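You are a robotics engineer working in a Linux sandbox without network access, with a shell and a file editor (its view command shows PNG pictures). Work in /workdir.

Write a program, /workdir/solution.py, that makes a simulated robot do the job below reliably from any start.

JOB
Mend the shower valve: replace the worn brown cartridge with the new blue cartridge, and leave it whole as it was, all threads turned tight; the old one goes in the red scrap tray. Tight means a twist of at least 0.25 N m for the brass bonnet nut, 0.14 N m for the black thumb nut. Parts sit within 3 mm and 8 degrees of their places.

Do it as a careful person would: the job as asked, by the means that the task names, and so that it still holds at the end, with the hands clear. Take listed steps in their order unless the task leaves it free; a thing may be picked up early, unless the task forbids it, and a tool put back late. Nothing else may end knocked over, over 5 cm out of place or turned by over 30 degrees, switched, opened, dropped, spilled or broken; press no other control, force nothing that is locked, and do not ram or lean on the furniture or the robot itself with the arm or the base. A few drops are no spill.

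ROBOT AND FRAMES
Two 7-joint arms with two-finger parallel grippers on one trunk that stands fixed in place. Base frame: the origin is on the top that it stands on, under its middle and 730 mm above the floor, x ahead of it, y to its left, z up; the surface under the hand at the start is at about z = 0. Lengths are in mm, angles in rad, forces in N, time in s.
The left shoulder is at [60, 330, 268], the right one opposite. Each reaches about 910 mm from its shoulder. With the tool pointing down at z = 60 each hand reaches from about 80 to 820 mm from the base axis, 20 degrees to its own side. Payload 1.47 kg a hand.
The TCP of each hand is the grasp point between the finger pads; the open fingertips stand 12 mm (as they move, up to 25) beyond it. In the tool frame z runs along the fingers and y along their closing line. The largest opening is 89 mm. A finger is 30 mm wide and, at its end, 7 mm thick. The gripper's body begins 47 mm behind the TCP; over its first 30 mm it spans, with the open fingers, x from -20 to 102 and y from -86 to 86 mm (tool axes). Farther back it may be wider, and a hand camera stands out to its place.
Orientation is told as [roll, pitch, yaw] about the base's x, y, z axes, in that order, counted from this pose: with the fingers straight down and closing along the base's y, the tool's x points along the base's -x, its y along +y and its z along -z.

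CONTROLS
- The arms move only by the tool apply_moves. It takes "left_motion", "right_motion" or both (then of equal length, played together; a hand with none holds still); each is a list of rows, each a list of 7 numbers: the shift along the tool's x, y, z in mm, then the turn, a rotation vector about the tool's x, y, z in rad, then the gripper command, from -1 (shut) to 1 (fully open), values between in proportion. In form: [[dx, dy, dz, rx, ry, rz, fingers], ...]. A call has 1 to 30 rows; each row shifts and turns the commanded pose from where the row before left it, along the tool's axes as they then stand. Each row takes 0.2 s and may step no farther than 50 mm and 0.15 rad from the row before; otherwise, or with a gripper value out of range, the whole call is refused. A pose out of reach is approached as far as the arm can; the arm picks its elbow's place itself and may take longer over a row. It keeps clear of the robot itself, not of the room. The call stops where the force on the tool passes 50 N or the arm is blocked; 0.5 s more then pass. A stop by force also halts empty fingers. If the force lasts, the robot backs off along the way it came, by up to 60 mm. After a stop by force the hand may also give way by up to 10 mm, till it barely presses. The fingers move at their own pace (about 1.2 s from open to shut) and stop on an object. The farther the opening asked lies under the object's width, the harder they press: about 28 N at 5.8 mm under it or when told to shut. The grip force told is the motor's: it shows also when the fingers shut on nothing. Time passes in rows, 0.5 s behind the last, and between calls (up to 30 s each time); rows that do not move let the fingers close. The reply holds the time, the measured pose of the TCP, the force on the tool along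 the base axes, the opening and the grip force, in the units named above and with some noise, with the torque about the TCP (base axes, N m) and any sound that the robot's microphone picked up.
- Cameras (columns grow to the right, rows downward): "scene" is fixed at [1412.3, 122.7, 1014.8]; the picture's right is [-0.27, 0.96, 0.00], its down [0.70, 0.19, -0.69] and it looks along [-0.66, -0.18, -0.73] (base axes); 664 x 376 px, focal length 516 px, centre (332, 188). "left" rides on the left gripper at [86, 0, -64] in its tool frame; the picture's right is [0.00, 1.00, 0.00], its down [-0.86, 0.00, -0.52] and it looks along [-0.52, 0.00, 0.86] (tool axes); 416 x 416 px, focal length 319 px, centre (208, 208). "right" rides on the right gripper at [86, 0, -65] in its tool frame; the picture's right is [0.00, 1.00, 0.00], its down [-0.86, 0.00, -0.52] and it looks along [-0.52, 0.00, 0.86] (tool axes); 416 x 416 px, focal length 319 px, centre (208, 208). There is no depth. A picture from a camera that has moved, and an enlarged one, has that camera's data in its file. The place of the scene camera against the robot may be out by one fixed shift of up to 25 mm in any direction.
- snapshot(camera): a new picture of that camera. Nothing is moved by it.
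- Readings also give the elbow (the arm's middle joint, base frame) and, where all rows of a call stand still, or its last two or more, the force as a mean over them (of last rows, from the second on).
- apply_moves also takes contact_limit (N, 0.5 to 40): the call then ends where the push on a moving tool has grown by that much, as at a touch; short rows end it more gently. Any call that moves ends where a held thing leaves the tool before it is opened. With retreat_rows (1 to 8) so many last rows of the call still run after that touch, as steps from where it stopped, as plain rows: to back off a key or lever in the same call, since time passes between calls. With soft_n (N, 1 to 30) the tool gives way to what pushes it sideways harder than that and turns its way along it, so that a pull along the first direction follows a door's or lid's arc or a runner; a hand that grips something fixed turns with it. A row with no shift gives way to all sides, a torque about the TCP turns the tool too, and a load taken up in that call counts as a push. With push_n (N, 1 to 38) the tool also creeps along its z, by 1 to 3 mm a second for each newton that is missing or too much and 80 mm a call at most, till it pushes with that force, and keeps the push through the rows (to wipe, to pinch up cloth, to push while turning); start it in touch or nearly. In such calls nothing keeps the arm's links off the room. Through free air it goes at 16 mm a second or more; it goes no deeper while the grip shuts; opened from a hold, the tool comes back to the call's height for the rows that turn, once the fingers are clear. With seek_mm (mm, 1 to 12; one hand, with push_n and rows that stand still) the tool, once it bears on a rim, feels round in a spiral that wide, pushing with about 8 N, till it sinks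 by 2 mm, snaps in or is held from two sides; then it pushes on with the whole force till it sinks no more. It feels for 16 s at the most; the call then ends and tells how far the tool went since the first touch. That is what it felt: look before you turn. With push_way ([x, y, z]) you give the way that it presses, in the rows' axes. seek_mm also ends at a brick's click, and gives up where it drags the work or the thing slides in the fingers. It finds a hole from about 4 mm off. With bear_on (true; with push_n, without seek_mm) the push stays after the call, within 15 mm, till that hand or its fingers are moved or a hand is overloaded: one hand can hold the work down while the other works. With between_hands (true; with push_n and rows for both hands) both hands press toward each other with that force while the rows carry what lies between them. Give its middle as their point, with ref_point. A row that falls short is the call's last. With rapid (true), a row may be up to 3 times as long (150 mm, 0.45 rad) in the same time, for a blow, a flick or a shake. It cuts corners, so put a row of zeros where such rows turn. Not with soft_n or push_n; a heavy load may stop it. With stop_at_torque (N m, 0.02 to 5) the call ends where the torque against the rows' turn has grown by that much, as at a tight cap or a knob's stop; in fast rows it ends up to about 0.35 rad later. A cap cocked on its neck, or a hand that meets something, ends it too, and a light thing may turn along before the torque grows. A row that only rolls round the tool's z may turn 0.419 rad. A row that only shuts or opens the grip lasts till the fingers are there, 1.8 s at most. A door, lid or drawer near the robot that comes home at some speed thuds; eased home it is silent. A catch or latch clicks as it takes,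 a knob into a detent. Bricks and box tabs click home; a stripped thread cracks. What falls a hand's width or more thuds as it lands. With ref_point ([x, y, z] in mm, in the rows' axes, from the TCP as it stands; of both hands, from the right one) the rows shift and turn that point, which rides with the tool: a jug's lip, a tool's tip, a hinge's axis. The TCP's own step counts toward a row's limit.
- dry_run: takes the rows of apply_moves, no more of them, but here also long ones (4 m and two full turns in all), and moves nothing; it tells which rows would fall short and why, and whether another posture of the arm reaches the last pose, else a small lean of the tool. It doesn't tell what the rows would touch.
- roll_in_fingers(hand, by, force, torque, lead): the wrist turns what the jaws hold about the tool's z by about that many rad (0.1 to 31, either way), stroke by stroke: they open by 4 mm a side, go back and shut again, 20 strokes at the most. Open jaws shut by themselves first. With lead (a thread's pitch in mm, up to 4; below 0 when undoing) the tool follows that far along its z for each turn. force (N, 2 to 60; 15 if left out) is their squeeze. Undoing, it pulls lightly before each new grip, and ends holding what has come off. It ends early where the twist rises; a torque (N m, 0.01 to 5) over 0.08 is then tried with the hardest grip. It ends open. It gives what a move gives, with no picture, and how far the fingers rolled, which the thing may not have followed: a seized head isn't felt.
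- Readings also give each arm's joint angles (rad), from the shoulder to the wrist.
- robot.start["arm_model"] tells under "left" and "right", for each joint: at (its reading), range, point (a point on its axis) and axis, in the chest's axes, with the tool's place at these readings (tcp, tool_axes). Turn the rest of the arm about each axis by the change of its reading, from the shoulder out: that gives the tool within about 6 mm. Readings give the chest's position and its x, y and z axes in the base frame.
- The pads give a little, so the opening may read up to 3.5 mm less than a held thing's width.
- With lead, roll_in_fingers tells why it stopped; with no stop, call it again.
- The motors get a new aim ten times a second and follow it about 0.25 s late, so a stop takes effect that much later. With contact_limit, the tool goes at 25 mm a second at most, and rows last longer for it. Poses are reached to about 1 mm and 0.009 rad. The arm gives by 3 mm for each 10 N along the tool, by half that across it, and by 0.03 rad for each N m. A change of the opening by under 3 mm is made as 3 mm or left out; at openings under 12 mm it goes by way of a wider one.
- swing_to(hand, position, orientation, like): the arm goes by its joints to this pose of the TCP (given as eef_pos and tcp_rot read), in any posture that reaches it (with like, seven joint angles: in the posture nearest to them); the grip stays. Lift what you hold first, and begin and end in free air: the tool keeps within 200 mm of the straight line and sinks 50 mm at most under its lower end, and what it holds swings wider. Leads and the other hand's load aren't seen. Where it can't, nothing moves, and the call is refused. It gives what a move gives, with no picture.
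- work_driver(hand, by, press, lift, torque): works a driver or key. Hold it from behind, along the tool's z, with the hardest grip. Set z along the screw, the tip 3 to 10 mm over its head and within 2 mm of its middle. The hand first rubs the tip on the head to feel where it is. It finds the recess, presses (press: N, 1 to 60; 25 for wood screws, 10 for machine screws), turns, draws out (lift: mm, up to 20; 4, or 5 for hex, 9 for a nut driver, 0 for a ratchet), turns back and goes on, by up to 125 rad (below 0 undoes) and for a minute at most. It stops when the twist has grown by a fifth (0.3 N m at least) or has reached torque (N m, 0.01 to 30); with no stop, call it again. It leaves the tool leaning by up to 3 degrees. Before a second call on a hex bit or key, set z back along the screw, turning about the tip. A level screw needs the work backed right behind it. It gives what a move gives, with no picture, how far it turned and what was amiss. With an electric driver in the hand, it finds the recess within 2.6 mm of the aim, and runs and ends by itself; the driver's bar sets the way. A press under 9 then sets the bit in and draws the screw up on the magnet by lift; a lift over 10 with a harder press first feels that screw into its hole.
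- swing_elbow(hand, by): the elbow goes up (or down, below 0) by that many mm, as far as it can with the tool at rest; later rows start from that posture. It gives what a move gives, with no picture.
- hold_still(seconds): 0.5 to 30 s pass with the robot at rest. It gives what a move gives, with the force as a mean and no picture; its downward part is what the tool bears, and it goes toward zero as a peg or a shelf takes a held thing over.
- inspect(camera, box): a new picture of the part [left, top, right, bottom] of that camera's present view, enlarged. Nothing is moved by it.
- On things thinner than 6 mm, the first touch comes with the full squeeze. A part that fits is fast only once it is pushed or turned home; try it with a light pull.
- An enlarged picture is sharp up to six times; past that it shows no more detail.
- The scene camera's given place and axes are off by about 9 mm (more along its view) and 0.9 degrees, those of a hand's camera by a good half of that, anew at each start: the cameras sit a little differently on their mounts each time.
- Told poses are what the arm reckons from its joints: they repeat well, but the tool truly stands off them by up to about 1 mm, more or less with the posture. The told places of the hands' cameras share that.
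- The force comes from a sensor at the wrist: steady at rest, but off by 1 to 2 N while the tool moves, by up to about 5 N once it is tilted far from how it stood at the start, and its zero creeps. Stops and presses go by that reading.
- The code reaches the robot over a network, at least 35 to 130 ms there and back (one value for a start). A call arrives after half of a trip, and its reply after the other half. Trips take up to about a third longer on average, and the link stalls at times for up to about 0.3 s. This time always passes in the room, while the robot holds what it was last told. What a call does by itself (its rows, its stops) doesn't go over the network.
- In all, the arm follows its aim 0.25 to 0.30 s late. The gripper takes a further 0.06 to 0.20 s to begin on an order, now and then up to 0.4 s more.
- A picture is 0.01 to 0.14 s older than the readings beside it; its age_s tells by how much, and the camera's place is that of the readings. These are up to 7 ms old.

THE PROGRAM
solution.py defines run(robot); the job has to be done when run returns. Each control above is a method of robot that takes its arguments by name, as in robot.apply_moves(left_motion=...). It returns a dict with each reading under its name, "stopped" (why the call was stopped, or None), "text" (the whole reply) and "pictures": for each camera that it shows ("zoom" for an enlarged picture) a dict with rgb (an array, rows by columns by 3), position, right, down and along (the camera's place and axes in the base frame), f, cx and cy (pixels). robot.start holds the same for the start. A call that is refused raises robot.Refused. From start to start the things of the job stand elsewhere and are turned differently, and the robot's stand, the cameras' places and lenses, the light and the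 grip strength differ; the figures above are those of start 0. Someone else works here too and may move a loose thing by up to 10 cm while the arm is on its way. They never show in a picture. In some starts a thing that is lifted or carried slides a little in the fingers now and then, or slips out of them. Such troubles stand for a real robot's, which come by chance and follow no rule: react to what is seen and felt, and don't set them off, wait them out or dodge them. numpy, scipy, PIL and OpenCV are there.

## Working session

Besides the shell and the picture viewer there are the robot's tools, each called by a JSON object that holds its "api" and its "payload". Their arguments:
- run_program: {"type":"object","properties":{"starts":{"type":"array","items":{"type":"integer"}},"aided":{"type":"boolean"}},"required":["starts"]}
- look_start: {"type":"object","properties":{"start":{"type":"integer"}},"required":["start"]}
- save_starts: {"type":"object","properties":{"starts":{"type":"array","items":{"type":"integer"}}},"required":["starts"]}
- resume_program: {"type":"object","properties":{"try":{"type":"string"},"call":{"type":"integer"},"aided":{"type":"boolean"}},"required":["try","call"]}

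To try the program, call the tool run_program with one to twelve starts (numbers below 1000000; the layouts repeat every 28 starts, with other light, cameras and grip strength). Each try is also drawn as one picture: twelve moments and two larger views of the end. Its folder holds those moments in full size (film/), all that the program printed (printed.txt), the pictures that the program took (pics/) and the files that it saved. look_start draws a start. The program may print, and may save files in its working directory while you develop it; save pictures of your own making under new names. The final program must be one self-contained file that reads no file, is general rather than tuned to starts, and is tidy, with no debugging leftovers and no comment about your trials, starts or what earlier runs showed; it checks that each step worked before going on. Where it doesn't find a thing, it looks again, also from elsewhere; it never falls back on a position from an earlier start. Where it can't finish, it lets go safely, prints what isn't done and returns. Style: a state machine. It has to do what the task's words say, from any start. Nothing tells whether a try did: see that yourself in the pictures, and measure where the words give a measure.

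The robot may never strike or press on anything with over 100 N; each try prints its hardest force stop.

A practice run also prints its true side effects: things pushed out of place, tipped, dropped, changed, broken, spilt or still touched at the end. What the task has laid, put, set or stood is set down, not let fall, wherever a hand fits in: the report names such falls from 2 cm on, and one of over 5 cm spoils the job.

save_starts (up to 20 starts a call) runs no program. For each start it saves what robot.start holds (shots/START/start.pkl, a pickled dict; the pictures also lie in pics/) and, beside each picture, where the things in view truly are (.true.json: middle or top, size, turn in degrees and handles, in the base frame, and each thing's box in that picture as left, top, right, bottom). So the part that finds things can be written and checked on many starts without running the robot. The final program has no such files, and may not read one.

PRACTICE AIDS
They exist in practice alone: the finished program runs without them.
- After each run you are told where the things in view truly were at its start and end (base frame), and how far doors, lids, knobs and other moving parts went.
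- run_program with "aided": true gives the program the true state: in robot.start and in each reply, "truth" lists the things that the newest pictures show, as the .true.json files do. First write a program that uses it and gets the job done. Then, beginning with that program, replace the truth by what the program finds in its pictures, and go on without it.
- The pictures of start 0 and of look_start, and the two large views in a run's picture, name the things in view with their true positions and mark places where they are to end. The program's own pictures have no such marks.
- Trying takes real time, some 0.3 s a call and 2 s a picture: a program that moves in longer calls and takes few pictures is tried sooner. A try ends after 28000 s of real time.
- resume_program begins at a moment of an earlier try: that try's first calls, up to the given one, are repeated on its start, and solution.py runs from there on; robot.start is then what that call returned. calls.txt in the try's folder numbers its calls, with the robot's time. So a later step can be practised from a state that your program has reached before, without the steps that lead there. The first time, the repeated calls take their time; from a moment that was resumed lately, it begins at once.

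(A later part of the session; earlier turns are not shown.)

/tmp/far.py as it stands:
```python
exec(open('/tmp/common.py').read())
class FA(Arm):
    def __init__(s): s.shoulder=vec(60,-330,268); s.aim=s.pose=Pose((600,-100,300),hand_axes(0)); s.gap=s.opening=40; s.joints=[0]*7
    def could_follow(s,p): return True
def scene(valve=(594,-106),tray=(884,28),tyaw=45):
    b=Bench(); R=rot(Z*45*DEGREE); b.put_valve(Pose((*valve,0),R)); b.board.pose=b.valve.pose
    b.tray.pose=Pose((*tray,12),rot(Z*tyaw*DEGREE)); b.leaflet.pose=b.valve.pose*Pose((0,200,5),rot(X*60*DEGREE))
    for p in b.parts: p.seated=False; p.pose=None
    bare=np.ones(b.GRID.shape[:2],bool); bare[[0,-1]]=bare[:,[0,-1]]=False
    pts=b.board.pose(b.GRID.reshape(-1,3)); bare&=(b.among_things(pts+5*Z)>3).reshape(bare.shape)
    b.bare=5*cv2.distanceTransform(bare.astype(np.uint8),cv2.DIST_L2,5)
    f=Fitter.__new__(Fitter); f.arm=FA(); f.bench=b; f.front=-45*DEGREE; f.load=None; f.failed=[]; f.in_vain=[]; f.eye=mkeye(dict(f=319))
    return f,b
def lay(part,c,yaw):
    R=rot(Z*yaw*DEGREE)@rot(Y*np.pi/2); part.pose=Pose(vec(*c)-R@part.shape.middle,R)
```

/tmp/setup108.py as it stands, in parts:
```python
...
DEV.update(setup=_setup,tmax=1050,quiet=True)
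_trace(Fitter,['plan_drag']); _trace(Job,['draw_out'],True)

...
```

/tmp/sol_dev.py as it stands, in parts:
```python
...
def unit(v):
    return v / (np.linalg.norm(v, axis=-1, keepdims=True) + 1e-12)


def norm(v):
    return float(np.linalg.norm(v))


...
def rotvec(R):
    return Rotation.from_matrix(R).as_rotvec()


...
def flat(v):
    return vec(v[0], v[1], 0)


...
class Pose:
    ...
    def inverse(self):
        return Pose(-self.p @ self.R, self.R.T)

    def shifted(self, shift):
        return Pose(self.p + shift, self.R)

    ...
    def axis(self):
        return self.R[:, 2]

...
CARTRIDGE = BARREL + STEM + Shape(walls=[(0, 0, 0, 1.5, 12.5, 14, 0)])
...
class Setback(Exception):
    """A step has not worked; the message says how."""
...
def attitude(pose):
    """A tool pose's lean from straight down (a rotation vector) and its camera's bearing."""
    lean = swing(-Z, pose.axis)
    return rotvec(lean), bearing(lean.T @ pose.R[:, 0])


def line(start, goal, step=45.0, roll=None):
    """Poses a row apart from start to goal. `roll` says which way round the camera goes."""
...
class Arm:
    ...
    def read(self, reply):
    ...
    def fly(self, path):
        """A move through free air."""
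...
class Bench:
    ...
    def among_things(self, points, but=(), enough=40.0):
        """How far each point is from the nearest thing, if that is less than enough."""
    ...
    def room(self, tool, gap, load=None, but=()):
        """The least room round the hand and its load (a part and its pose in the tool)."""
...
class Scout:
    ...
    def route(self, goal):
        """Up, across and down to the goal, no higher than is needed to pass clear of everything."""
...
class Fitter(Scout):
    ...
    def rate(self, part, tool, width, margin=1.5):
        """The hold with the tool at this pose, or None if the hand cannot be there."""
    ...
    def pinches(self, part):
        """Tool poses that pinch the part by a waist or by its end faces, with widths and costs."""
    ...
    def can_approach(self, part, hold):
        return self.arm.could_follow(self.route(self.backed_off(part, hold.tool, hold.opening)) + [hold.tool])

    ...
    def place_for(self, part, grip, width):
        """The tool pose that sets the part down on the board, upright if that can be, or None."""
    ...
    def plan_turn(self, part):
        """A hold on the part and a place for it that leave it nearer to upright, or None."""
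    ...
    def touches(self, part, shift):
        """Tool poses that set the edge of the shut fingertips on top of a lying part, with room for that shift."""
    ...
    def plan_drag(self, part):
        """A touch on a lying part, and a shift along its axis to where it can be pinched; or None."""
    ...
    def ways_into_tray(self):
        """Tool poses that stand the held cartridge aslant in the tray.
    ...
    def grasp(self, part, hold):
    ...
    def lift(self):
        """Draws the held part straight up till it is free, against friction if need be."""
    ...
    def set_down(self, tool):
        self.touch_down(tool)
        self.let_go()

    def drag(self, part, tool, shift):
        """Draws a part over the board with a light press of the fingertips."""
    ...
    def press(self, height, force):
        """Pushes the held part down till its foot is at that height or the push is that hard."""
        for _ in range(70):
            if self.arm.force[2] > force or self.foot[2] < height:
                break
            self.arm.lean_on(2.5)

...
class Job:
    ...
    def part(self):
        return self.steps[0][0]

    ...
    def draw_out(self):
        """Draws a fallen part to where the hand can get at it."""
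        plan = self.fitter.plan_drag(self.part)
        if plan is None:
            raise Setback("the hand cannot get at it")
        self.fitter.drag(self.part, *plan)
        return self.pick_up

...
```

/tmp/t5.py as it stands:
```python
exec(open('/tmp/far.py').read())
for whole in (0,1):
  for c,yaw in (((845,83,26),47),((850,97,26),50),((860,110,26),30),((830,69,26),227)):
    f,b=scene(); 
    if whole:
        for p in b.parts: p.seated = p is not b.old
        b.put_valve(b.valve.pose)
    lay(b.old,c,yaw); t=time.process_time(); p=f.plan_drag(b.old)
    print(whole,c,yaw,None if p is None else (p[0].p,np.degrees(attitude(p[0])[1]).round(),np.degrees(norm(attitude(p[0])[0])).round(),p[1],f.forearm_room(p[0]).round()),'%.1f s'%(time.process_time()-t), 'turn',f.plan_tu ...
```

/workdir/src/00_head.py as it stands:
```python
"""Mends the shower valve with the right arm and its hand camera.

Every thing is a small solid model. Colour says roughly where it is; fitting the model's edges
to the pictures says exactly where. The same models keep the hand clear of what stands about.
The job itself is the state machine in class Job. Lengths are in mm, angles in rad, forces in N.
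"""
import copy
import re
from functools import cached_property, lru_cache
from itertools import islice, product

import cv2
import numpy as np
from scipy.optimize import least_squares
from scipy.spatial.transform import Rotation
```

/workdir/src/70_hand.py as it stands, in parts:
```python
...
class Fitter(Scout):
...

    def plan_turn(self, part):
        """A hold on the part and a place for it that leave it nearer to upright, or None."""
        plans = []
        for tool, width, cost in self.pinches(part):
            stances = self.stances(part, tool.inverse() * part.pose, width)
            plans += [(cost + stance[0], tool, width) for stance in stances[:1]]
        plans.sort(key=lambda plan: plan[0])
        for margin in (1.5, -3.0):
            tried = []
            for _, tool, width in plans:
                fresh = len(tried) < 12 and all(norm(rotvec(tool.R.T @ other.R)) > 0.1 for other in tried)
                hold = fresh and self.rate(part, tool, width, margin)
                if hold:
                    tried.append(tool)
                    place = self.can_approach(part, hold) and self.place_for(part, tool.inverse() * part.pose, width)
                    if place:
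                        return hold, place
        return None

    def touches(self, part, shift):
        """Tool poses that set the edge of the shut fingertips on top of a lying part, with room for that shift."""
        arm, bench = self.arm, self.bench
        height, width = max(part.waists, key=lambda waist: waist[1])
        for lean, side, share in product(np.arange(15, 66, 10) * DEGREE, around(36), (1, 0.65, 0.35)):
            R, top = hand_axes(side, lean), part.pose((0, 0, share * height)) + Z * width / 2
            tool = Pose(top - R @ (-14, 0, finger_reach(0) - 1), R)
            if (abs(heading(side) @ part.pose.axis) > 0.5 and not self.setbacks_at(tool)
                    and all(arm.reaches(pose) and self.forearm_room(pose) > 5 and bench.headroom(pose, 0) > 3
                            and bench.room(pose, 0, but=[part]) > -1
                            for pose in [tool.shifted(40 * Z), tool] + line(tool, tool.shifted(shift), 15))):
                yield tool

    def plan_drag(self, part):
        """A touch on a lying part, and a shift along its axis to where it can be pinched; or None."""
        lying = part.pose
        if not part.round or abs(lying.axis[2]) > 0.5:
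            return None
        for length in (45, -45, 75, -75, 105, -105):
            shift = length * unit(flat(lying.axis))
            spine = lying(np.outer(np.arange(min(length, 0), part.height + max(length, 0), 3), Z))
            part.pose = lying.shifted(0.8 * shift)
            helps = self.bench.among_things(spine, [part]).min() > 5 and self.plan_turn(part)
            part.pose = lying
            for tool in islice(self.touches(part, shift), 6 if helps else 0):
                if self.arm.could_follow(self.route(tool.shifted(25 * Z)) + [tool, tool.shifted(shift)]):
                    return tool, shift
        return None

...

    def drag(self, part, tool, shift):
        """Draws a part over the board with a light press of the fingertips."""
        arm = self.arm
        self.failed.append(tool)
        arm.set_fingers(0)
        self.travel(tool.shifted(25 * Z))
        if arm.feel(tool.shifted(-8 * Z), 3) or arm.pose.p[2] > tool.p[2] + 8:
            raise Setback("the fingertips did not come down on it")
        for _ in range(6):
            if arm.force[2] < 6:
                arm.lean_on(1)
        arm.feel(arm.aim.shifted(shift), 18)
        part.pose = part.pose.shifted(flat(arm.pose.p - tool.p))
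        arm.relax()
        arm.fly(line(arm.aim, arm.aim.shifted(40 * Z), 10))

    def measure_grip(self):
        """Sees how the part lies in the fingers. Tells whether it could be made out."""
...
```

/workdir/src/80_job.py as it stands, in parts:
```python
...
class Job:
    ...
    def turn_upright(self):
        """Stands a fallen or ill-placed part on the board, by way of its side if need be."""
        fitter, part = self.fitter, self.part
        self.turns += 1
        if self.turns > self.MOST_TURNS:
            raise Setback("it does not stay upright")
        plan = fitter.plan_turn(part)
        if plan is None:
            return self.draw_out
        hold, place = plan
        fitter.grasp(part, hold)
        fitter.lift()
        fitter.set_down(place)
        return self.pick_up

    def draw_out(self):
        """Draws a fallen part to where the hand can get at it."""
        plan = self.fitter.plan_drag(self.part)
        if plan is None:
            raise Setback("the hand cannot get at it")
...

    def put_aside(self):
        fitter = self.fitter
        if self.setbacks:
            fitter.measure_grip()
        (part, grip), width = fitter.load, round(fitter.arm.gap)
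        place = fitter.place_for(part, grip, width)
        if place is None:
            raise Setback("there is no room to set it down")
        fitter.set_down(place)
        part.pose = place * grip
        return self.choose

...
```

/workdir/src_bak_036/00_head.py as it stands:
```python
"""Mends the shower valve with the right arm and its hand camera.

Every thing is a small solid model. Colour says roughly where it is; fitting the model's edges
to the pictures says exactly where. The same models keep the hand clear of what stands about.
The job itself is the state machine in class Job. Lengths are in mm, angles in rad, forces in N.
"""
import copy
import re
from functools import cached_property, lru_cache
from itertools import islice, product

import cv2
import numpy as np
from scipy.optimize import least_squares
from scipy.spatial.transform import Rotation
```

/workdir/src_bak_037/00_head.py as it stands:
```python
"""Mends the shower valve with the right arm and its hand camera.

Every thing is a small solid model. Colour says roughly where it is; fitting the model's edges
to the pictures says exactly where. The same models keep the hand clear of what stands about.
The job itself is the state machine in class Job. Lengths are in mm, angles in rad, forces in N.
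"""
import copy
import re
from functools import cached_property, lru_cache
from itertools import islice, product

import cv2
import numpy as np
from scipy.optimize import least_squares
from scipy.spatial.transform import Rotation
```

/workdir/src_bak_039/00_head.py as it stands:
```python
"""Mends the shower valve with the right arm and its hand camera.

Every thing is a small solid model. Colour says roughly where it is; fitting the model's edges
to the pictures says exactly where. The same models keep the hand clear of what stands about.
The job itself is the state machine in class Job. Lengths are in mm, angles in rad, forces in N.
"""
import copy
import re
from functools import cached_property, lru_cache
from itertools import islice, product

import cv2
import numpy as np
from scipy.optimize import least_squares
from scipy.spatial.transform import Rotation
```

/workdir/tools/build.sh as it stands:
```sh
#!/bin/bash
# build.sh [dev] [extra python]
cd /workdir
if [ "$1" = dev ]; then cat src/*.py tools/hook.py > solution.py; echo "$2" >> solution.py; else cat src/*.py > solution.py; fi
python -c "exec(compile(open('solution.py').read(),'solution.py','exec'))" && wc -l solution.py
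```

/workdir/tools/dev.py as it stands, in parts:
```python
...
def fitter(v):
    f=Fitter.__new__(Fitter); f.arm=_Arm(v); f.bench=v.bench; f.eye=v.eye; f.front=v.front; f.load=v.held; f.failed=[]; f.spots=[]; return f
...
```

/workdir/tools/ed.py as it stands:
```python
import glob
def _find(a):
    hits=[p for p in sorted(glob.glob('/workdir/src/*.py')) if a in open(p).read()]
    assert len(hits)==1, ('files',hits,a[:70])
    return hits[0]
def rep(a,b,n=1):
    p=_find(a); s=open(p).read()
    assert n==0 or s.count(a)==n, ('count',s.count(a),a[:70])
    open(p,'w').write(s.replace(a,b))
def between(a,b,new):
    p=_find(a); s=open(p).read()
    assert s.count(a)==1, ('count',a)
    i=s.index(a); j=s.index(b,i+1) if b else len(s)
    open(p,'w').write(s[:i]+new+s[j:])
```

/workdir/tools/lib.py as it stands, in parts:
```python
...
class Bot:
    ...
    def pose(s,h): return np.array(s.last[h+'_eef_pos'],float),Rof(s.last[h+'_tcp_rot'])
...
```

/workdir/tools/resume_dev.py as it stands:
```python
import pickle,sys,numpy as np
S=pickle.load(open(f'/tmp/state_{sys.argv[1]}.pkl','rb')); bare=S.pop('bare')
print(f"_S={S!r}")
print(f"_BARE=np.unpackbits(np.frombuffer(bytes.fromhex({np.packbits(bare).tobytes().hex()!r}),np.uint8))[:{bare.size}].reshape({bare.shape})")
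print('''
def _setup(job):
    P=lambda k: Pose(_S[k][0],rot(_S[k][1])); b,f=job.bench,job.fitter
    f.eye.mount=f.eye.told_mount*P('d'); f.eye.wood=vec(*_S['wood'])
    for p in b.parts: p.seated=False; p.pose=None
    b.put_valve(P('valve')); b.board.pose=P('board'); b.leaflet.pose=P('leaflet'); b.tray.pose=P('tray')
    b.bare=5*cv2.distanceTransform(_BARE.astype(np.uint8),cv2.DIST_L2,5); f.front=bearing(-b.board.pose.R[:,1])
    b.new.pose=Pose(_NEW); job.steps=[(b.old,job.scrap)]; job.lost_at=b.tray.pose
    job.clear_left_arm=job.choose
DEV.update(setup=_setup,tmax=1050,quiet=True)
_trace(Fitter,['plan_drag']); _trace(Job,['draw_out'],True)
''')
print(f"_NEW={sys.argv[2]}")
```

```bash
cd /workdir; cut -c1-230 runs/$(ls runs | tail -1)/printed.txt | grep -v '^\.\.\.\.' | head -70
```

```text
start None {}
== pick_up [worn cartridge] call 0 t0 wall0
    #1 t746 apply17 [477.2, -135.4, 390.3] [0.002, -0.002, -2.695] F [0.3, -0.5, -0.4] gap 8.0 J -0.8 -0.1 1.2 1.6 0.1 1.6 -0.1 E 23/294
    #2 t746 apply1 [476.1, -133.3, 390.1] [0.002, -0.002, -2.705] F [0.0, -0.3, -0.3] gap 8.0 J -0.8 -0.1 1.2 1.6 0.1 1.6 -0.1 E 28/293
    #3 t749 swing0 [475.9, -134.5, 389.6] [0.002, 0.002, -2.705] F [0.1, -0.2, -0.2] gap 8.0 J 0.3 -0.0 0.1 1.6 0.0 1.6 0.0 E 1/295
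    #4 t753 apply18 [758.9, 79.6, 138.4] [0.494, -0.166, -0.777] F [0.0, -0.2, -0.3] gap 8.0 J 0.4 1.0 0.2 1.0 -0.3 0.7 -1.7 E -20/109
    #5 t754 apply1 [758.2, 78.6, 135.9] [0.497, -0.173, -0.777] F [0.1, -0.4, -0.9] gap 8.0 J 0.4 1.0 0.2 1.0 -0.3 0.6 -1.7 E -21/111
    #7 t758 apply16 [782.0, 51.1, 146.5] [0.003, 0.786, -2.655] F [-0.7, -0.6, -1.7] gap 8.0 J 0.6 0.9 -0.1 1.3 0.2 0.2 -0.2 E 17/135
    #8 t759 apply1 [784.3, 51.9, 147.8] [0.005, 0.785, -2.651] F [0.0, -0.3, -1.2] gap 8.0 J 0.6 0.9 -0.1 1.3 0.2 0.2 -0.2 E 18/133
    #10 t763 apply16 [791.6, 17.5, 136.3] [-0.498, -0.166, 1.751] F [-0.1, -0.2, -1.0] gap 8.0 J 0.7 1.1 -0.5 0.9 0.6 0.7 1.6 E 46/99
  examine worn cartridge [844.6   84.17  26.  ] 39.56 -> P[812.06  50.6   26.82] tilt90.0@46 yaw-43.7 cpu4.5
  first_hold worn cartridge -> None cpu0.0
== turn_upright [worn cartridge] call 11 t763 wall41
  plan_turn worn cartridge -> None cpu0.2
== draw_out [worn cartridge] call 11 t763 wall41
  plan_turn worn cartridge -> None cpu0.1
  place_for worn cartridge P[-28.94   0.     1.12] tilt55.0@-0 yaw103.7 28 -> P[ 541.93 -346.74   43.51] tilt145.0@-15 yaw-14.9 cpu0.3
  plan_turn worn cartridge -> (Hold([803.12  41.25  44.33] lean[ 25.29 -24.19   0.  ] side46 w28 o43 c5.09) P[ 541.93 -346.74   43.51] tilt145.0@-15 yaw-14.9) cpu0.6
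  plan_drag worn cartridge -> (P[811.9   57.68  67.54] tilt135.0@0 yaw-0.0 [-31.11 -32.52  -0.  ]) cpu0.8
    #15 t770 apply1 [791.5, 17.3, 136.2] [-0.501, -0.173, 1.754] F [0.2, -0.2, -1.2] gap 0.0 J 0.7 1.1 -0.5 1.0 0.6 0.7 1.6 E 46/100
    #16 t773 apply14 [812.7, 58.3, 92.4] [0.007, 0.791, -3.136] F [0.2, -0.5, -1.3] gap 0.0 J 0.8 1.3 -0.6 0.8 0.2 0.5 0.7 E 28/31
    #17 t776 apply9c [813.0, 57.9, 67.5] [0.003, 0.791, -3.14] F [-0.1, -0.9, -0.4] gap 0.0 J 0.8 1.4 -0.6 0.8 0.2 0.5 0.7 E 25/15 r9: TOUCH
    #18 t776 apply1 [813.0, 58.2, 67.5] [0.003, 0.791, -3.14] F [0.1, -1.0, 0.7] gap 0.0 J 0.8 1.4 -0.6 0.8 0.2 0.5 0.7 E 25/15
    #19 t777 apply1 [813.1, 58.4, 67.5] [0.004, 0.792, -3.14] F [-0.7, -1.5, 2.4] gap 0.0 J 0.8 1.4 -0.6 0.8 0.2 0.5 0.7 E 25/15
    #20 t778 apply1 [812.5, 58.7, 67.4] [0.003, 0.794, -3.14] F [0.1, -1.5, 3.2] gap 0.0 J 0.8 1.4 -0.6 0.8 0.2 0.4 0.7 E 26/15
    #21 t779 apply1 [813.0, 58.3, 67.3] [0.002, 0.796, -3.14] F [-0.2, -1.6, 3.8] gap 0.0 J 0.8 1.4 -0.6 0.8 0.2 0.4 0.7 E 26/15
    #22 t780 apply1 [812.7, 58.4, 67.3] [0.0, 0.798, -3.141] F [0.6, -1.0, 4.4] gap 0.0 J 0.8 1.4 -0.6 0.8 0.2 0.4 0.7 E 26/16
    #23 t781 apply1 [813.2, 58.4, 67.5] [0.002, 0.798, -3.14] F [0.2, -1.4, 5.6] gap 0.0 J 0.8 1.4 -0.6 0.8 0.2 0.4 0.7 E 25/15
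    #24 t784 apply12c [783.4, 26.8, 66.8] [-0.005, 0.8, 3.14] F [2.0, 0.9, 4.7] gap 0.0 J 0.9 1.2 -0.6 1.2 0.2 0.2 0.7 E 62/73
      lean 67.2:0
    #26 t786 apply4 [783.6, 27.1, 106.7] [-0.007, 0.798, 3.138] F [0.1, -0.7, -1.2] gap 0.0 J 0.9 1.1 -0.6 1.2 0.1 0.3 0.6 E 62/96
== pick_up [worn cartridge] call 26 t786 wall97
    #27 t789 apply14 [762.5, -14.3, 137.3] [-0.498, -0.171, 1.738] F [0.0, -0.9, -0.9] gap 0.0 J 0.8 0.9 -0.5 1.3 0.7 0.6 1.5 E 64/148
    #28 t790 apply1 [761.6, -12.2, 137.7] [-0.499, -0.171, 1.74] F [0.1, -0.5, -0.9] gap 0.0 J 0.8 0.9 -0.5 1.3 0.7 0.6 1.5 E 64/148
    #30 t794 apply14 [785.0, 38.3, 162.3] [-0.003, 0.522, -2.674] F [0.2, -0.7, -0.6] gap 0.0 J 0.6 1.0 -0.2 0.9 0.2 0.7 -0.1 E 16/111
    #32 t798 apply14 [730.0, 50.4, 138.1] [0.499, -0.169, -0.791] F [0.3, -0.3, -0.7] gap 0.0 J 0.4 0.8 0.1 1.3 -0.2 0.5 -1.8 E -17/161
  examine worn cartridge [816.39  54.04  26.82] 39.56 -> P[784.78  18.69  25.75] tilt90.0@47 yaw-43.5 cpu4.5
  first_hold worn cartridge -> None cpu0.0
== turn_upright [worn cartridge] call 33 t798 wall117
  place_for worn cartridge P[-28.94   0.     1.12] tilt55.0@0 yaw86.7 28 -> P[ 541.93 -346.74   43.44] tilt145.0@-15 yaw-14.9 cpu0.4
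  plan_turn worn cartridge -> (Hold([800.64  35.43  43.27] lean[ 25.41 -24.07   0.  ] side47 w28 o43 c5.09) P[ 541.93 -346.74   43.44] tilt145.0@-15 yaw-14.9) cpu0.7
    #36 t805 apply1 [730.2, 50.8, 137.3] [0.494, -0.173, -0.792] F [0.2, -0.5, -0.6] gap 42.9 J 0.4 0.8 0.1 1.3 -0.2 0.5 -1.7 E -16/160
    #37 t809 apply15 [782.7, 16.8, 80.4] [0.0, 0.606, -2.328] F [0.0, -0.8, -1.0] gap 42.9 J 0.4 1.0 0.1 1.1 0.4 0.5 -0.7 E 5/103
    #38 t811 apply12c [790.5, 24.6, 67.3] [0.007, 0.611, -2.325] F [0.1, -0.7, -1.1] gap 42.9 J 0.4 1.1 0.1 1.0 0.4 0.5 -0.7 E 6/82 r7: TOUCH
turn_upright, worn cartridge: the fingers touched something on the way in
== back_off [worn cartridge] call 38 t811 wall137
    #39 t812 apply1 [789.3, 24.0, 66.4] [0.005, 0.611, -2.325] F [0.2, -0.6, -1.1] gap 50.9 J 0.4 1.1 0.1 1.0 0.4 0.5 -0.7 E 6/84
    #40 t815 apply11c [773.3, 7.9, 98.8] [-0.002, 0.608, -2.33] F [0.1, -0.4, -0.8] gap 50.9 J 0.4 1.0 0.1 1.2 0.4 0.5 -0.7 E 3/127
== pick_up [worn cartridge] call 40 t815 wall142
    #41 t818 apply13 [730.9, 48.5, 135.8] [0.492, -0.167, -0.797] F [0.3, -0.5, -0.9] gap 50.9 J 0.4 0.8 0.1 1.3 -0.2 0.5 -1.7 E -18/160
    #42 t819 apply1 [731.5, 49.6, 136.5] [0.499, -0.173, -0.798] F [0.1, -0.7, -0.9] gap 50.9 J 0.4 0.8 0.1 1.3 -0.2 0.5 -1.7 E -18/159
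    #44 t822 apply14 [785.8, 37.7, 162.0] [-0.003, 0.525, -2.674] F [0.1, -0.6, -0.8] gap 50.9 J 0.6 1.0 -0.2 0.9 0.3 0.7 -0.1 E 19/110
    #46 t826 apply14 [762.4, -13.1, 136.2] [-0.499, -0.181, 1.737] F [0.1, -0.3, -1.1] gap 50.9 J 0.8 0.9 -0.5 1.3 0.7 0.6 1.5 E 63/148
  examine worn cartridge [817.45  53.18  25.75] 39.56 -> P[784.7   18.5   25.95] tilt90.0@47 yaw-43.4 cpu4.1
  first_hold worn cartridge -> None cpu0.0
== turn_upright [worn cartridge] call 47 t826 wall160
  place_for worn cartridge P[-36.38   0.     9.35] tilt65.0@0 yaw96.4 28 -> P[ 547.69 -348.27   49.72] tilt155.0@-15 yaw-14.9 cpu0.4
  plan_turn worn cartridge -> (Hold([798.72  45.19  48.35] lean[  5.62 -31.14   0.  ] side51 w28 o43 c5.05) P[ 547.69 -348.27   49.72] tilt155.0@-15 yaw-14.9) cpu0.7
    #50 t832 apply1 [762.7, -13.1, 136.2] [-0.501, -0.178, 1.739] F [0.2, -0.5, -1.1] gap 42.9 J 0.8 0.9 -0.5 1.3 0.7 0.6 1.5 E 62/148
    #51 t837 apply20 [781.4, 42.8, 78.7] [0.385, 0.412, -2.168] F [0.6, -0.7, -0.6] gap 42.9 J 0.6 1.1 -0.2 1.0 0.0 0.5 -0.3 E 16/81
    #52 t839 apply9c [793.4, 45.0, 60.7] [0.387, 0.412, -2.168] F [0.8, -0.8, 1.1] gap 43.2 J 0.6 1.2 -0.2 0.8 0.0 0.6 -0.3 E 11/49 r8: TOUCH
turn_upright, worn cartridge: the fingers touched something on the way in
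== back_off [worn cartridge] call 52 t839 wall182
    #53 t841 apply1 [792.3, 45.0, 59.2] [0.386, 0.41, -2.168] F [0.6, -0.5, -0.7] gap 51.2 J 0.6 1.2 -0.2 0.8 0.0 0.6 -0.3 E 11/50
    #54 t843 apply10c [772.0, 40.1, 93.2] [0.38, 0.41, -2.17] F [0.1, -0.6, -0.9] gap 51.2 J 0.6 1.0 -0.2 1.1 -0.0 0.5 -0.3 E 17/102
== pick_up [worn cartridge] call 54 t843 wall191
    #55 t846 apply12 [731.5, 48.1, 136.3] [0.497, -0.165, -0.794] F [0.4, -0.8, -0.8] gap 51.2 J 0.4 0.8 0.2 1.3 -0.3 0.5 -1.7 E -28/158
    #57 t850 apply14 [785.5, 36.5, 160.8] [-0.009, 0.517, -2.684] F [0.3, -0.5, -1.1] gap 51.2 J 0.5 1.0 -0.1 0.9 0.1 0.7 -0.0 E 10/111
    #59 t854 apply14 [762.6, -14.5, 136.0] [-0.489, -0.18, 1.724] F [0.2, -0.6, -0.8] gap 51.2 J 0.7 0.9 -0.4 1.3 0.6 0.6 1.5 E 55/150
    #60 t854 apply1 [762.9, -13.8, 135.5] [-0.499, -0.168, 1.738] F [-0.1, -0.7, -1.0] gap 51.2 J 0.7 0.9 -0.4 1.3 0.6 0.6 1.5 E 56/150
```

```bash
cd /workdir; cp solution.py /tmp/dev_042.py; cp out/solution_039.py solution.py; md5sum solution.py; cut -c1-215 runs/042_start108/printed.txt | grep -v '^\.\.\.\.' | sed -n '71,200p' | grep -v -E "^    #[0-9]+ t[0-9]+ apply[0-9]+ .* E [-0-9/]+$"
```

```text
70d0637eb87a31eb471fecc09f074efb  solution.py
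  examine worn cartridge [817.36  52.99  25.95] 39.56 -> P[784.83  18.89  25.32] tilt90.0@46 yaw-43.6 cpu3.9
  first_hold worn cartridge -> None cpu0.0
== turn_upright [worn cartridge] call 61 t854 wall213
  place_for worn cartridge P[28.94 -0.    1.12] tilt55.0@180 yaw-19.5 28 -> P[ 441.61 -455.4    43.26] tilt145.0@135 yaw-44.9 cpu0.4
  plan_turn worn cartridge -> (Hold([800.73  35.6   42.83] lean[ 25.35 -24.13   0.  ] side-134 w28 o43 c6.08) P[ 441.61 -455.4    43.26] tilt145.0@135 yaw-44.9) cpu0.7
    #66 t866 apply12c [790.3, 24.4, 64.2] [-0.005, -0.615, 0.82] F [0.0, -0.7, -1.1] gap 43.2 J 0.6 1.2 -0.3 1.0 0.9 0.6 2.2 E 46/74 r7: TOUCH
turn_upright, worn cartridge: the fingers touched something on the way in
== back_off [worn cartridge] call 66 t866 wall232
    #68 t870 apply11c [774.0, 7.8, 97.0] [-0.005, -0.616, 0.82] F [0.2, -0.7, -1.1] gap 51.2 J 0.6 1.0 -0.3 1.2 0.9 0.6 2.2 E 52/119
== pick_up [worn cartridge] call 68 t870 wall239
  examine worn cartridge [817.58  53.3   25.32] 39.56 -> P[784.66  18.54  25.77] tilt90.0@47 yaw-43.5 cpu3.6
  first_hold worn cartridge -> None cpu0.0
== turn_upright [worn cartridge] call 74 t880 wall260
  place_for worn cartridge P[-28.94   0.     1.12] tilt55.0@0 yaw120.7 28 -> P[ 541.93 -346.74   43.51] tilt145.0@-15 yaw-14.9 cpu0.4
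  plan_turn worn cartridge -> (Hold([800.52  35.28  43.28] lean[ 25.4  -24.08   0.  ] side47 w28 o43 c6.09) P[ 541.93 -346.74   43.51] tilt145.0@-15 yaw-14.9) cpu0.7
    #79 t892 apply12c [794.1, 27.4, 63.0] [0.007, 0.614, -2.325] F [0.3, -0.8, -1.2] gap 43.2 J 0.3 1.1 0.2 1.0 0.2 0.5 -0.6 E -7/73 r9: TOUCH
turn_upright, worn cartridge: the fingers touched something on the way in
== back_off [worn cartridge] call 79 t892 wall275
    #81 t896 apply10c [778.4, 10.8, 95.8] [0.007, 0.614, -2.324] F [0.3, -0.7, -1.3] gap 51.2 J 0.3 1.0 0.2 1.2 0.2 0.4 -0.6 E -12/119
== pick_up [worn cartridge] call 81 t896 wall278
  examine worn cartridge [817.33  53.01  25.77] 39.56 -> P[783.45  17.25  26.42] tilt90.0@47 yaw-43.4 cpu3.5
  first_hold worn cartridge -> None cpu0.0
== turn_upright [worn cartridge] call 89 t908 wall292
  place_for worn cartridge P[-30.8   -0.     1.38] tilt45.0@-0 yaw96.6 28 -> P[ 539.75 -346.16   48.57] tilt135.0@-15 yaw-14.9 cpu0.4
  plan_turn worn cartridge -> (Hold([803.41  27.02  47.8 ] lean[ 44.05 -20.01   0.  ] side38 w28 o43 c5.28) P[ 539.75 -346.16   48.57] tilt135.0@-15 yaw-14.9) cpu0.7
    #94 t921 apply10c [797.5, 16.1, 59.9] [-0.48, 0.722, -2.66] F [0.1, -0.7, -1.6] gap 43.2 J 0.1 1.2 0.5 1.0 0.4 0.5 -0.8 E -24/51 r8: TOUCH
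turn_upright, worn cartridge: the fingers touched something on the way in
== back_off [worn cartridge] call 94 t921 wall306
    #96 t925 apply11c [784.9, -12.4, 85.8] [-0.48, 0.722, -2.66] F [-0.3, -0.4, -1.8] gap 51.2 J -0.0 1.1 0.5 1.2 0.5 0.5 -0.9 E -38/92
== pick_up [worn cartridge] call 96 t925 wall310
  examine worn cartridge [816.06  51.79  26.42] 39.56 -> P[784.84  18.8   26.51] tilt90.0@47 yaw136.6 cpu3.7
  first_hold worn cartridge -> None cpu0.0
== turn_upright [worn cartridge] call 104 t940 wall328
  place_for worn cartridge P[-36.38   0.     9.35] tilt65.0@0 yaw-130.9 28 -> P[ 547.69 -348.27   49.82] tilt155.0@-15 yaw-14.9 cpu0.4
  plan_turn worn cartridge -> (Hold([798.86  45.49  48.91] lean[  5.62 -31.14   0.  ] side51 w28 o43 c6.05) P[ 547.69 -348.27   49.82] tilt155.0@-15 yaw-14.9) cpu0.7
    #109 t954 apply9c [798.7, 45.4, 55.1] [0.386, 0.412, -2.173] F [0.1, -0.7, -0.3] gap 43.2 J 0.5 1.3 -0.1 0.7 -0.1 0.6 -0.3 E 0/34 r9: TOUCH
turn_upright, worn cartridge: the fingers touched something on the way in
== back_off [worn cartridge] call 109 t954 wall342
    #111 t959 apply11c [777.7, 41.7, 88.2] [0.386, 0.412, -2.173] F [-0.1, -0.2, -1.0] gap 51.2 J 0.6 1.1 -0.1 1.0 -0.1 0.5 -0.2 E 6/93
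== pick_up [worn cartridge] call 111 t959 wall347
  examine worn cartridge [817.5   53.29  26.51] 39.56 -> P[783.64  17.08  26.62] tilt90.0@47 yaw-43.3 cpu3.7
  first_hold worn cartridge -> None cpu0.0
== turn_upright [worn cartridge] call 117 t969 wall361
  place_for worn cartridge P[-30.8   -0.     1.38] tilt45.0@-0 yaw144.0 28 -> P[ 539.75 -346.16   48.71] tilt135.0@-15 yaw-14.9 cpu0.4
  plan_turn worn cartridge -> (Hold([803.59  26.85  47.99] lean[ 44.05 -19.99   0.  ] side38 w28 o43 c6.28) P[ 539.75 -346.16   48.71] tilt135.0@-15 yaw-14.9) cpu0.8
    #122 t983 apply10c [804.2, 26.1, 48.6] [-0.477, 0.728, -2.661] F [-1.0, -1.5, 1.3] gap 43.2 J 0.1 1.3 0.6 0.8 0.3 0.5 -0.8 E -20/26
    #124 t986 apply3c [803.6, 26.7, 58.8] [-0.476, 0.722, -2.657] F [-0.4, -0.4, -2.3] gap 27.5 J 0.1 1.3 0.6 0.9 0.3 0.5 -0.8 E -21/33
    #127 t994 apply11c [539.2, -346.6, 53.8] [0.0, 0.787, 2.887] F [0.1, -0.2, -1.3] gap 27.5 J 0.3 0.4 -0.2 2.7 0.4 -0.7 0.1 E 30/245 r8: TOUCH
== pick_up [worn cartridge] call 129 t997 wall416
    #136 t1009 apply14 [587.4, -343.8, 168.1] [0.0, 0.002, -2.642] F [-0.2, -0.2, -0.3] gap 42.2 J -0.5 1.2 1.5 1.1 1.9 -1.7 -3.1 E -88/93 right hand out of reach, approached as far as the arm can: row 5 (row 5: joi
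pick_up, worn cartridge: the arm did not get where it was sent
== back_off [worn cartridge] call 136 t1009 wall436
END calls 136 t 1008.8 wall 436 cpu 39
```

```bash
cd /workdir && python - <<'E'
exec(open('/workdir/tools/ed.py').read())
between('''    def plan_turn(self, part):''','''    def touches(self, part, shift):''','''    def plan_turn(self, part, margin=1.5):
        """A hold on the part and a place for it that leave it nearer to upright, or None."""
        plans, tried = [], []
        for tool, width, cost in self.pinches(part):
            stances = self.stances(part, tool.inverse() * part.pose, width)
            plans += [(cost + stance[0], tool, width) for stance in stances[:1]]
        for _, tool, width in sorted(plans, key=lambda plan: plan[0]):
            fresh = len(tried) < 12 and all(norm(rotvec(tool.R.T @ other.R)) > 0.1 for other in tried)
            hold = fresh and self.rate(part, tool, width, margin)
            if hold:
                tried.append(tool)
                place = self.can_approach(part, hold) and self.place_for(part, tool.inverse() * part.pose, width)
                if place:
                    return hold, place
        return None

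''')
rep('''        """A touch on a lying part, and a shift along its axis to where it can be pinched; or None."""
        lying = part.pose
        if not part.round or abs(lying.axis[2]) > 0.5:
            return None
        for length in (45, -45, 75, -75, 105, -105):
            shift = length * unit(flat(lying.axis))
            spine = lying(np.outer(np.arange(min(length, 0), part.height + max(length, 0), 3), Z))
            part.pose = lying.shifted(0.8 * shift)
            helps = self.bench.among_things(spine, [part]).min() > 5 and self.plan_turn(part)
''','''        """A touch on a lying cartridge, and a shift along its axis to where it can be pinched; or None."""
        lying = part.pose
        if part.shape is not CARTRIDGE or abs(lying.axis[2]) > 0.5:
            return None
        for length in (45, -45, 75, -75, 105, -105, 135, -135):
            shift = length * unit(flat(lying.axis))
            spine = lying(np.outer(np.arange(min(length, 0), part.height + max(length, 0), 3), Z))
            part.pose = lying.shifted(0.85 * shift)
            helps = self.bench.among_things(spine, [part]).min() > 5 and self.plan_turn(part, 4.0)
''')
between('''        plan = fitter.plan_turn(part)
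        if plan is None:
            return self.draw_out''','''    def put_aside(self):''','''        plan = fitter.plan_turn(part)
        if plan is None and fitter.draw_out(part):
            return self.pick_up
        plan = plan or fitter.plan_turn(part, -3.0)
        if plan is None:
            raise Setback("the hand cannot get at it")
        hold, place = plan
        fitter.grasp(part, hold)
        fitter.lift()
        fitter.set_down(place)
        return self.pick_up

''')
rep('''    def drag(self, part, tool, shift):
        """Draws a part over the board with a light press of the fingertips."""
        arm = self.arm
        self.failed.append(tool)''','''    def draw_out(self, part):
        """Draws a part that can't be pinched toward more room, with a light press. Tells whether there was a way."""
        arm, plan = self.arm, self.plan_drag(part)
        if plan is None:
            return False
        tool, shift = plan
        self.failed.append(tool)''')
rep('''        arm.fly(line(arm.aim, arm.aim.shifted(40 * Z), 10))
''','''        arm.fly(line(arm.aim, arm.aim.shifted(40 * Z), 10))
        return True
''')
E
sed -i "s/; _trace(Job,\['draw_out'\],True)//" /tmp/setup108.py tools/resume_dev.py
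sed -i 's/((850,97,26),50),((860,110,26),30),((830,69,26),227))/((850,97,26),50),((860,110,26),30),((830,69,26),227),((817,53,26),47))/; s/for whole in (0,1)/for whole in (0,)/' /tmp/t5.py; python /tmp/t5.py; sed -i 's/scene(); /scene((523,-106),(813,28)); /; s/for c,yaw in .*/for c,yaw in (((774,83,26),46),((779,90,26),48),((774,83,26),226),((755,-28,26),135),((755,-28,26),315)):/' /tmp/t5.py; python /tmp/t5.py;  grep -c "def put_aside\|def touches" src/*.py | grep -v :0
```

```text
0 (845, 83, 26) 47 None 4.0 s turn False
0 (850, 97, 26) 50 None 3.7 s turn False
0 (860, 110, 26) 30 (array([816.06,  89.16,  65.12]), np.float64(10.0), np.float64(55.0), array([-38.97, -22.5 ,  -0.  ]), np.float64(16.0)) 1.0 s turn False
0 (830, 69, 26) 227 None 4.6 s turn False
0 (817, 53, 26) 47 (array([801.52,  38.74,  67.53]), np.float64(-0.0), np.float64(35.0), array([-30.69, -32.91,  -0.  ]), np.float64(38.0)) 1.1 s turn False
0 (774, 83, 26) 46 (array([756.28,  61.92,  67.49]), np.float64(-0.0), np.float64(25.0), array([-72.94, -75.53,  -0.  ]), np.float64(38.0)) 3.0 s turn False
0 (779, 90, 26) 48 (array([756.4 ,  61.98,  67.49]), np.float64(-0.0), np.float64(25.0), array([-70.26, -78.03,  -0.  ]), np.float64(38.0)) 2.8 s turn False
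0 (774, 83, 26) 226 (array([785.49,  96.28,  67.53]), np.float64(20.0), np.float64(35.0), array([-52.1 , -53.95,   0.  ]), np.float64(38.0)) 2.4 s turn False
0 (755, -28, 26) 135 (array([776.15, -41.79,  66.61]), np.float64(-0.0), np.float64(15.0), array([-31.82,  31.82,   0.  ]), np.float64(38.0)) 1.2 s turn False
0 (755, -28, 26) 315 (array([748.57, -14.21,  66.61]), np.float64(-0.0), np.float64(15.0), array([ 31.82, -31.82,   0.  ]), np.float64(38.0)) 0.9 s turn False
src/70_hand.py:1
src/80_job.py:1
```

```bash
cd /workdir && python - <<'E'
exec(open('/workdir/tools/ed.py').read())
between('''    def plan_drag(self, part):''','''    def ways_into_tray(self):''','''    def frees(self, part, length):
        """Whether a lying part can slide so far along its axis, and be pinched there with room to spare."""
        lying = part.pose
        spine = lying(np.outer(np.arange(min(length, 0), part.height + max(length, 0), 3), Z))
        part.pose = lying.shifted(0.85 * length * unit(flat(lying.axis)))
        freed = self.bench.among_things(spine, [part]).min() > 5 and self.plan_turn(part, 4.0) is not None
        part.pose = lying
        return freed

    def plan_drag(self, part):
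        """A touch on a lying cartridge and a shift that frees it, or does part of that; or None."""
        if part.shape is not CARTRIDGE or abs(part.pose.axis[2]) > 0.5:
            return None
        for length in filter(partial(self.frees, part), (45, -45, 75, -75, 105, -105, 135, -135)):
            for share in (1, 0.7, 0.4):
                shift = share * length * unit(flat(part.pose.axis))
                for tool in islice(self.touches(part, shift), 4):
                    if self.arm.could_follow(self.route(tool.shifted(25 * Z)) + [tool, tool.shifted(shift)]):
                        return tool, shift
        return None

''')
E
cat src/00_head.py | grep -n import; sed -i 's/^from functools import lru_cache/from functools import lru_cache, partial/' src/00_head.py
cat > /tmp/t5.py <<'E'
exec(open('/tmp/far.py').read())
for lay0,cases in ((((594,-106),(884,28)),(((845,83,26),47),((850,97,26),50),((830,69,26),227),((826,-28,26),135))),(((523,-106),(813,28)),(((774,83,26),46),((774,83,26),226),((755,-28,26),135)))):
  for c,yaw in cases:
    f,b=scene(*lay0); lay(b.old,c,yaw); out=[]; t=time.process_time()
    for k in range(4):
        p=f.plan_turn(b.old)
        if p: out.append(f'pinch w{p[0].width} room {b.room(p[0].tool,p[0].opening,but=[b.old]):.1f}'); break
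        p=f.plan_drag(b.old)
        if p is None: out.append(f'none, tight {f.plan_turn(b.old,-3) is not None}'); break
        out.append(f'drag {norm(p[1]):.0f} lean {np.degrees(norm(attitude(p[0])[0])):.0f}'); b.old.pose=b.old.pose.shifted(0.93*p[1])
    print(c,yaw,out,'%.0f s'%(time.process_time()-t))
E
python /tmp/t5.py; tools/build.sh dev "$(cat /tmp/setup108.py; echo 'DEV.update(tmax=1150)')"
```

```text
7:import copy
8:import re
9:from functools import cached_property, lru_cache
10:from itertools import islice, product
12:import cv2
13:import numpy as np
14:from scipy.optimize import least_squares
15:from scipy.spatial.transform import Rotation
2272 solution.py
Traceback (most recent call last):
  File "/tmp/t5.py", line 8, in <module>
    p=f.plan_drag(b.old)
  File "/tmp/sol_dev.py", line 1584, in plan_drag
    for length in filter(partial(self.frees, part), (45, -45, 75, -75, 105, -105, 135, -135)):
                         ^^^^^^^
NameError: name 'partial' is not defined
```

```bash
cd /workdir && sed -i 's/^from functools import cached_property, lru_cache$/from functools import cached_property, lru_cache, partial/' src/00_head.py && python /tmp/t5.py; tools/build.sh dev "$(cat /tmp/setup108.py; echo 'DEV.update(tmax=1150)')"
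```

```text
(845, 83, 26) 47 ['drag 73 lean 45', 'drag 45 lean 25', 'pinch w28 room 26.1'] 5 s
(850, 97, 26) 50 ['drag 73 lean 45', 'drag 45 lean 25', 'pinch w28 room 15.1'] 5 s
(830, 69, 26) 227 ['none, tight True'] 7 s
(826, -28, 26) 135 ['drag 45 lean 35', 'pinch w10 room 2.0'] 2 s
(774, 83, 26) 46 ['drag 105 lean 25', 'pinch w28 room 24.8'] 5 s
(774, 83, 26) 226 ['drag 75 lean 35', 'pinch w10 room 3.1'] 4 s
(755, -28, 26) 135 ['drag 45 lean 15', 'pinch w10 room 3.2'] 3 s
2272 solution.py
```

{"api": "resume_program", "payload": {"try": "039_start108", "call": 241}}

```text
start 108: the program ran to its end; ended at 804 s after 32 calls; force stops 0; side effects: none; picture: runs/043_start108/film.png
truly, at the start (base frame, mm): new blue cartridge middle [517.0, -28.0, 60.0], turned 89.0 degrees; white shower knob middle [594.0, -106.0, 155.0], turned 45.0 degrees; nickel cover plate middle [594.0, -106.0, 127.0], turned 45.0 degrees; black thumb nut middle [552.0, -148.0, 128.0], turned 45.0 degrees; black thumb nut middle [636.0, -64.0, 128.0], turned 45.0 degrees; red scrap tray top [884.0, 28.0, 16.0], turned 45.0 degrees; leaflet middle [405.0, 83.0, 133.0], turned 49.0 degrees; shower valve middle [594.0, -106.0, 74.0], turned 45.0 degrees; shower valve board middle [629.0, -141.0, 12.0], turned 45.0 degrees
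truly, at the end (base frame, mm): new blue cartridge middle [517.0, -28.0, 60.0], turned 89.0 degrees; white shower knob middle [706.0, -212.0, 29.0], turned 75.0 degrees; brass bonnet nut middle [352.0, -254.0, 25.0], turned -50.0 degrees; nickel cover plate middle [452.0, -296.0, 21.0], turned 75.0 degrees; black thumb nut middle [593.0, -297.0, 19.0], turned -2.0 degrees; black thumb nut middle [396.0, -184.0, 19.0], turned -46.0 degrees; worn brown cartridge middle [752.0, 98.0, 26.0], turned 176.0 degrees; red scrap tray top [884.0, 28.0, 16.0], turned 45.0 degrees; red scrap tray middle [884.0, 28.0, 27.0], turned 45.0 degrees; shower valve middle [594.0, -106.0, 74.0], turned 45.0 degrees; shower valve board middle [629.0, -141.0, 12.0], turned 45.0 degrees; leaflet middle [405.0, 83.0, 133.0], turned 49.0 degrees; light bulb middle [-14.0, 622.0, 202.0], turned 135.0 degrees; radio tuning knob middle [56.0, 760.0, 206.0], turned to 0.0 degrees (shut 0.0, open 270.0); radio volume knob middle [28.0, 797.0, 206.0], turned to 0.0 degrees (shut 0.0, open 270.0)
truly, parts that move: radio tuning knob turns from 0 (shut) to 270 (open) degrees: 0 at the start, 0 to 0 on the way, 0 at the end; radio volume knob turns from 0 (shut) to 270 (open) degrees: 0 at the start, 0 to 0 on the way, 0 at the end
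.2 0.2 0.6 -0.1 E 19/156
    #29 t799 apply1 [763.2, 14.2, 162.6] [0.005, 0.518, -2.684] F [0.1, -0.5, -1.0] gap 0.0 J 0.6 0.9 -0.2 1.2 0.2 0.6 -0.1 E 20/154
    #31 t804 apply20 [727.5, 24.7, 149.5] [0.168, -0.195, -0.257] F [0.0, -0.2, -0.5] gap 0.0 J 0.4 1.0 0.3 0.9 -0.3 1.0 -2.3 E -22/123
  examine worn cartridge [794.27  30.96  27.  ] 39.56 -> None cpu0.3
.....................................................................................................................................................................................................................................................................................................................................................................................................................................................................................................................................................................................................................................................................................................................................................................................................................................................................................................................................................................................................................................................................................................................................................................................................................................................................................................................................................................................................................................................................................................................................................................................................................................................................................................................................................................................................................................................................................................................................................................................................................................................................................................................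...............................................................
END calls 32 t 803.8 wall 139 cpu 8
```

```bash
cd /workdir; cp out/solution_039.py solution.py; cut -c1-235 runs/$(ls runs | tail -1)/printed.txt | grep -v '^\.\.\.\.' | grep -v -E "^    #[0-9]+ t[0-9]+ apply[0-9]+ .* E [-0-9/]+$|place_for|plan_turn.*None|first_hold.*None" | head -70
```

```text
start None {}
== pick_up [worn cartridge] call 0 t0 wall0
    #3 t749 swing0 [475.6, -134.3, 390.2] [-0.002, -0.004, -2.702] F [0.1, -0.2, 0.0] gap 8.0 J 0.3 -0.0 0.2 1.6 0.0 1.6 -0.0 E 2/295
  examine worn cartridge [844.6   84.17  26.  ] 39.56 -> P[811.98  50.7   27.  ] tilt90.0@46 yaw-43.7 cpu4.8
== turn_upright [worn cartridge] call 10 t762 wall49
  plan_turn worn cartridge 4.00 -> (Hold([764.66   1.16  42.57] lean[ 18.08 -17.27   0.  ] side46 w28 o43 c1.19) P[ 539.69 -346.15   42.16] tilt155.0@-15 yaw-14.9) cpu0.8
  plan_drag worn cartridge -> (P[811.82  57.79  67.73] tilt135.0@0 yaw-0.0 [-50.77 -53.15  -0.  ]) cpu2.4
    #16 t777 apply9c [813.5, 57.9, 67.6] [0.009, 0.792, -3.136] F [0.0, -0.4, -0.4] gap 0.0 J 0.7 1.4 -0.6 0.8 0.0 0.5 0.8 E 18/19 r9: TOUCH
    #23 t786 apply19c [761.3, 3.7, 61.0] [0.009, 0.793, -3.135] F [0.0, -0.4, -1.2] gap 0.0 J 0.9 1.1 -0.6 1.4 -0.0 0.1 0.8 E 67/103
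== pick_up [worn cartridge] call 24 t788 wall116
  examine worn cartridge [794.27  30.96  27.  ] 39.56 -> None cpu0.3
END calls 32 t 803.8 wall 139 cpu 8
```

```bash
cd /workdir && grep -E "^    #(1[5-9]|2[0-4]) " runs/043_start108/printed.txt | cut -c1-150; grep -E "^    #(1[6-9]|2[0-4]) " runs/042_start108/printed.txt | cut -c1-100 | tail -3
```

```text
    #15 t774 apply14 [812.3, 57.4, 93.1] [0.012, 0.794, -3.133] F [-0.1, -0.3, -0.9] gap 0.0 J 0.8 1.3 -0.6 0.8 0.0 0.5 0.8 E 23/38
    #16 t777 apply9c [813.5, 57.9, 67.6] [0.009, 0.792, -3.136] F [0.0, -0.4, -0.4] gap 0.0 J 0.7 1.4 -0.6 0.8 0.0 0.5 0.8 E 18/19 r9: TOUCH
    #17 t778 apply1 [812.6, 57.4, 67.5] [0.009, 0.794, -3.136] F [0.5, -0.7, 0.3] gap 0.0 J 0.8 1.3 -0.6 0.8 0.0 0.4 0.8 E 20/21
    #18 t778 apply1 [812.8, 57.4, 67.5] [0.009, 0.794, -3.136] F [-0.5, -1.2, 2.2] gap 0.0 J 0.8 1.4 -0.6 0.8 0.0 0.4 0.8 E 20/20
    #19 t779 apply1 [813.0, 57.7, 67.5] [0.009, 0.796, -3.136] F [-0.8, -1.6, 2.9] gap 0.0 J 0.8 1.4 -0.6 0.8 0.0 0.4 0.8 E 19/20
    #20 t780 apply1 [812.7, 57.8, 67.5] [0.007, 0.799, -3.137] F [-0.6, -1.0, 3.8] gap 0.0 J 0.8 1.4 -0.6 0.8 0.0 0.4 0.8 E 20/21
    #21 t781 apply1 [813.0, 57.7, 67.4] [0.007, 0.798, -3.137] F [-1.5, -1.4, 4.8] gap 0.0 J 0.8 1.4 -0.6 0.8 0.0 0.4 0.8 E 20/20
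    #22 t782 apply1 [812.9, 57.7, 67.4] [0.007, 0.801, -3.138] F [0.5, -1.4, 5.4] gap 0.0 J 0.8 1.4 -0.6 0.8 0.0 0.4 0.8 E 20/21
    #23 t786 apply19c [761.3, 3.7, 61.0] [0.009, 0.793, -3.135] F [0.0, -0.4, -1.2] gap 0.0 J 0.9 1.1 -0.6 1.4 -0.0 0.1 0.8 E 67/103
    #24 t788 apply4 [760.9, 2.9, 101.5] [0.009, 0.793, -3.135] F [0.2, -0.5, -1.2] gap 0.0 J 0.9 1.0 -0.6 1.4 -0.0 0.2 0.7 E 65/127
    #22 t780 apply1 [812.7, 58.4, 67.3] [0.0, 0.798, -3.141] F [0.6, -1.0, 4.4] gap 0.0 J 0.8 1.4 -0
    #23 t781 apply1 [813.2, 58.4, 67.5] [0.002, 0.798, -3.14] F [0.2, -1.4, 5.6] gap 0.0 J 0.8 1.4 -
    #24 t784 apply12c [783.4, 26.8, 66.8] [-0.005, 0.8, 3.14] F [2.0, 0.9, 4.7] gap 0.0 J 0.9 1.2 -0
```

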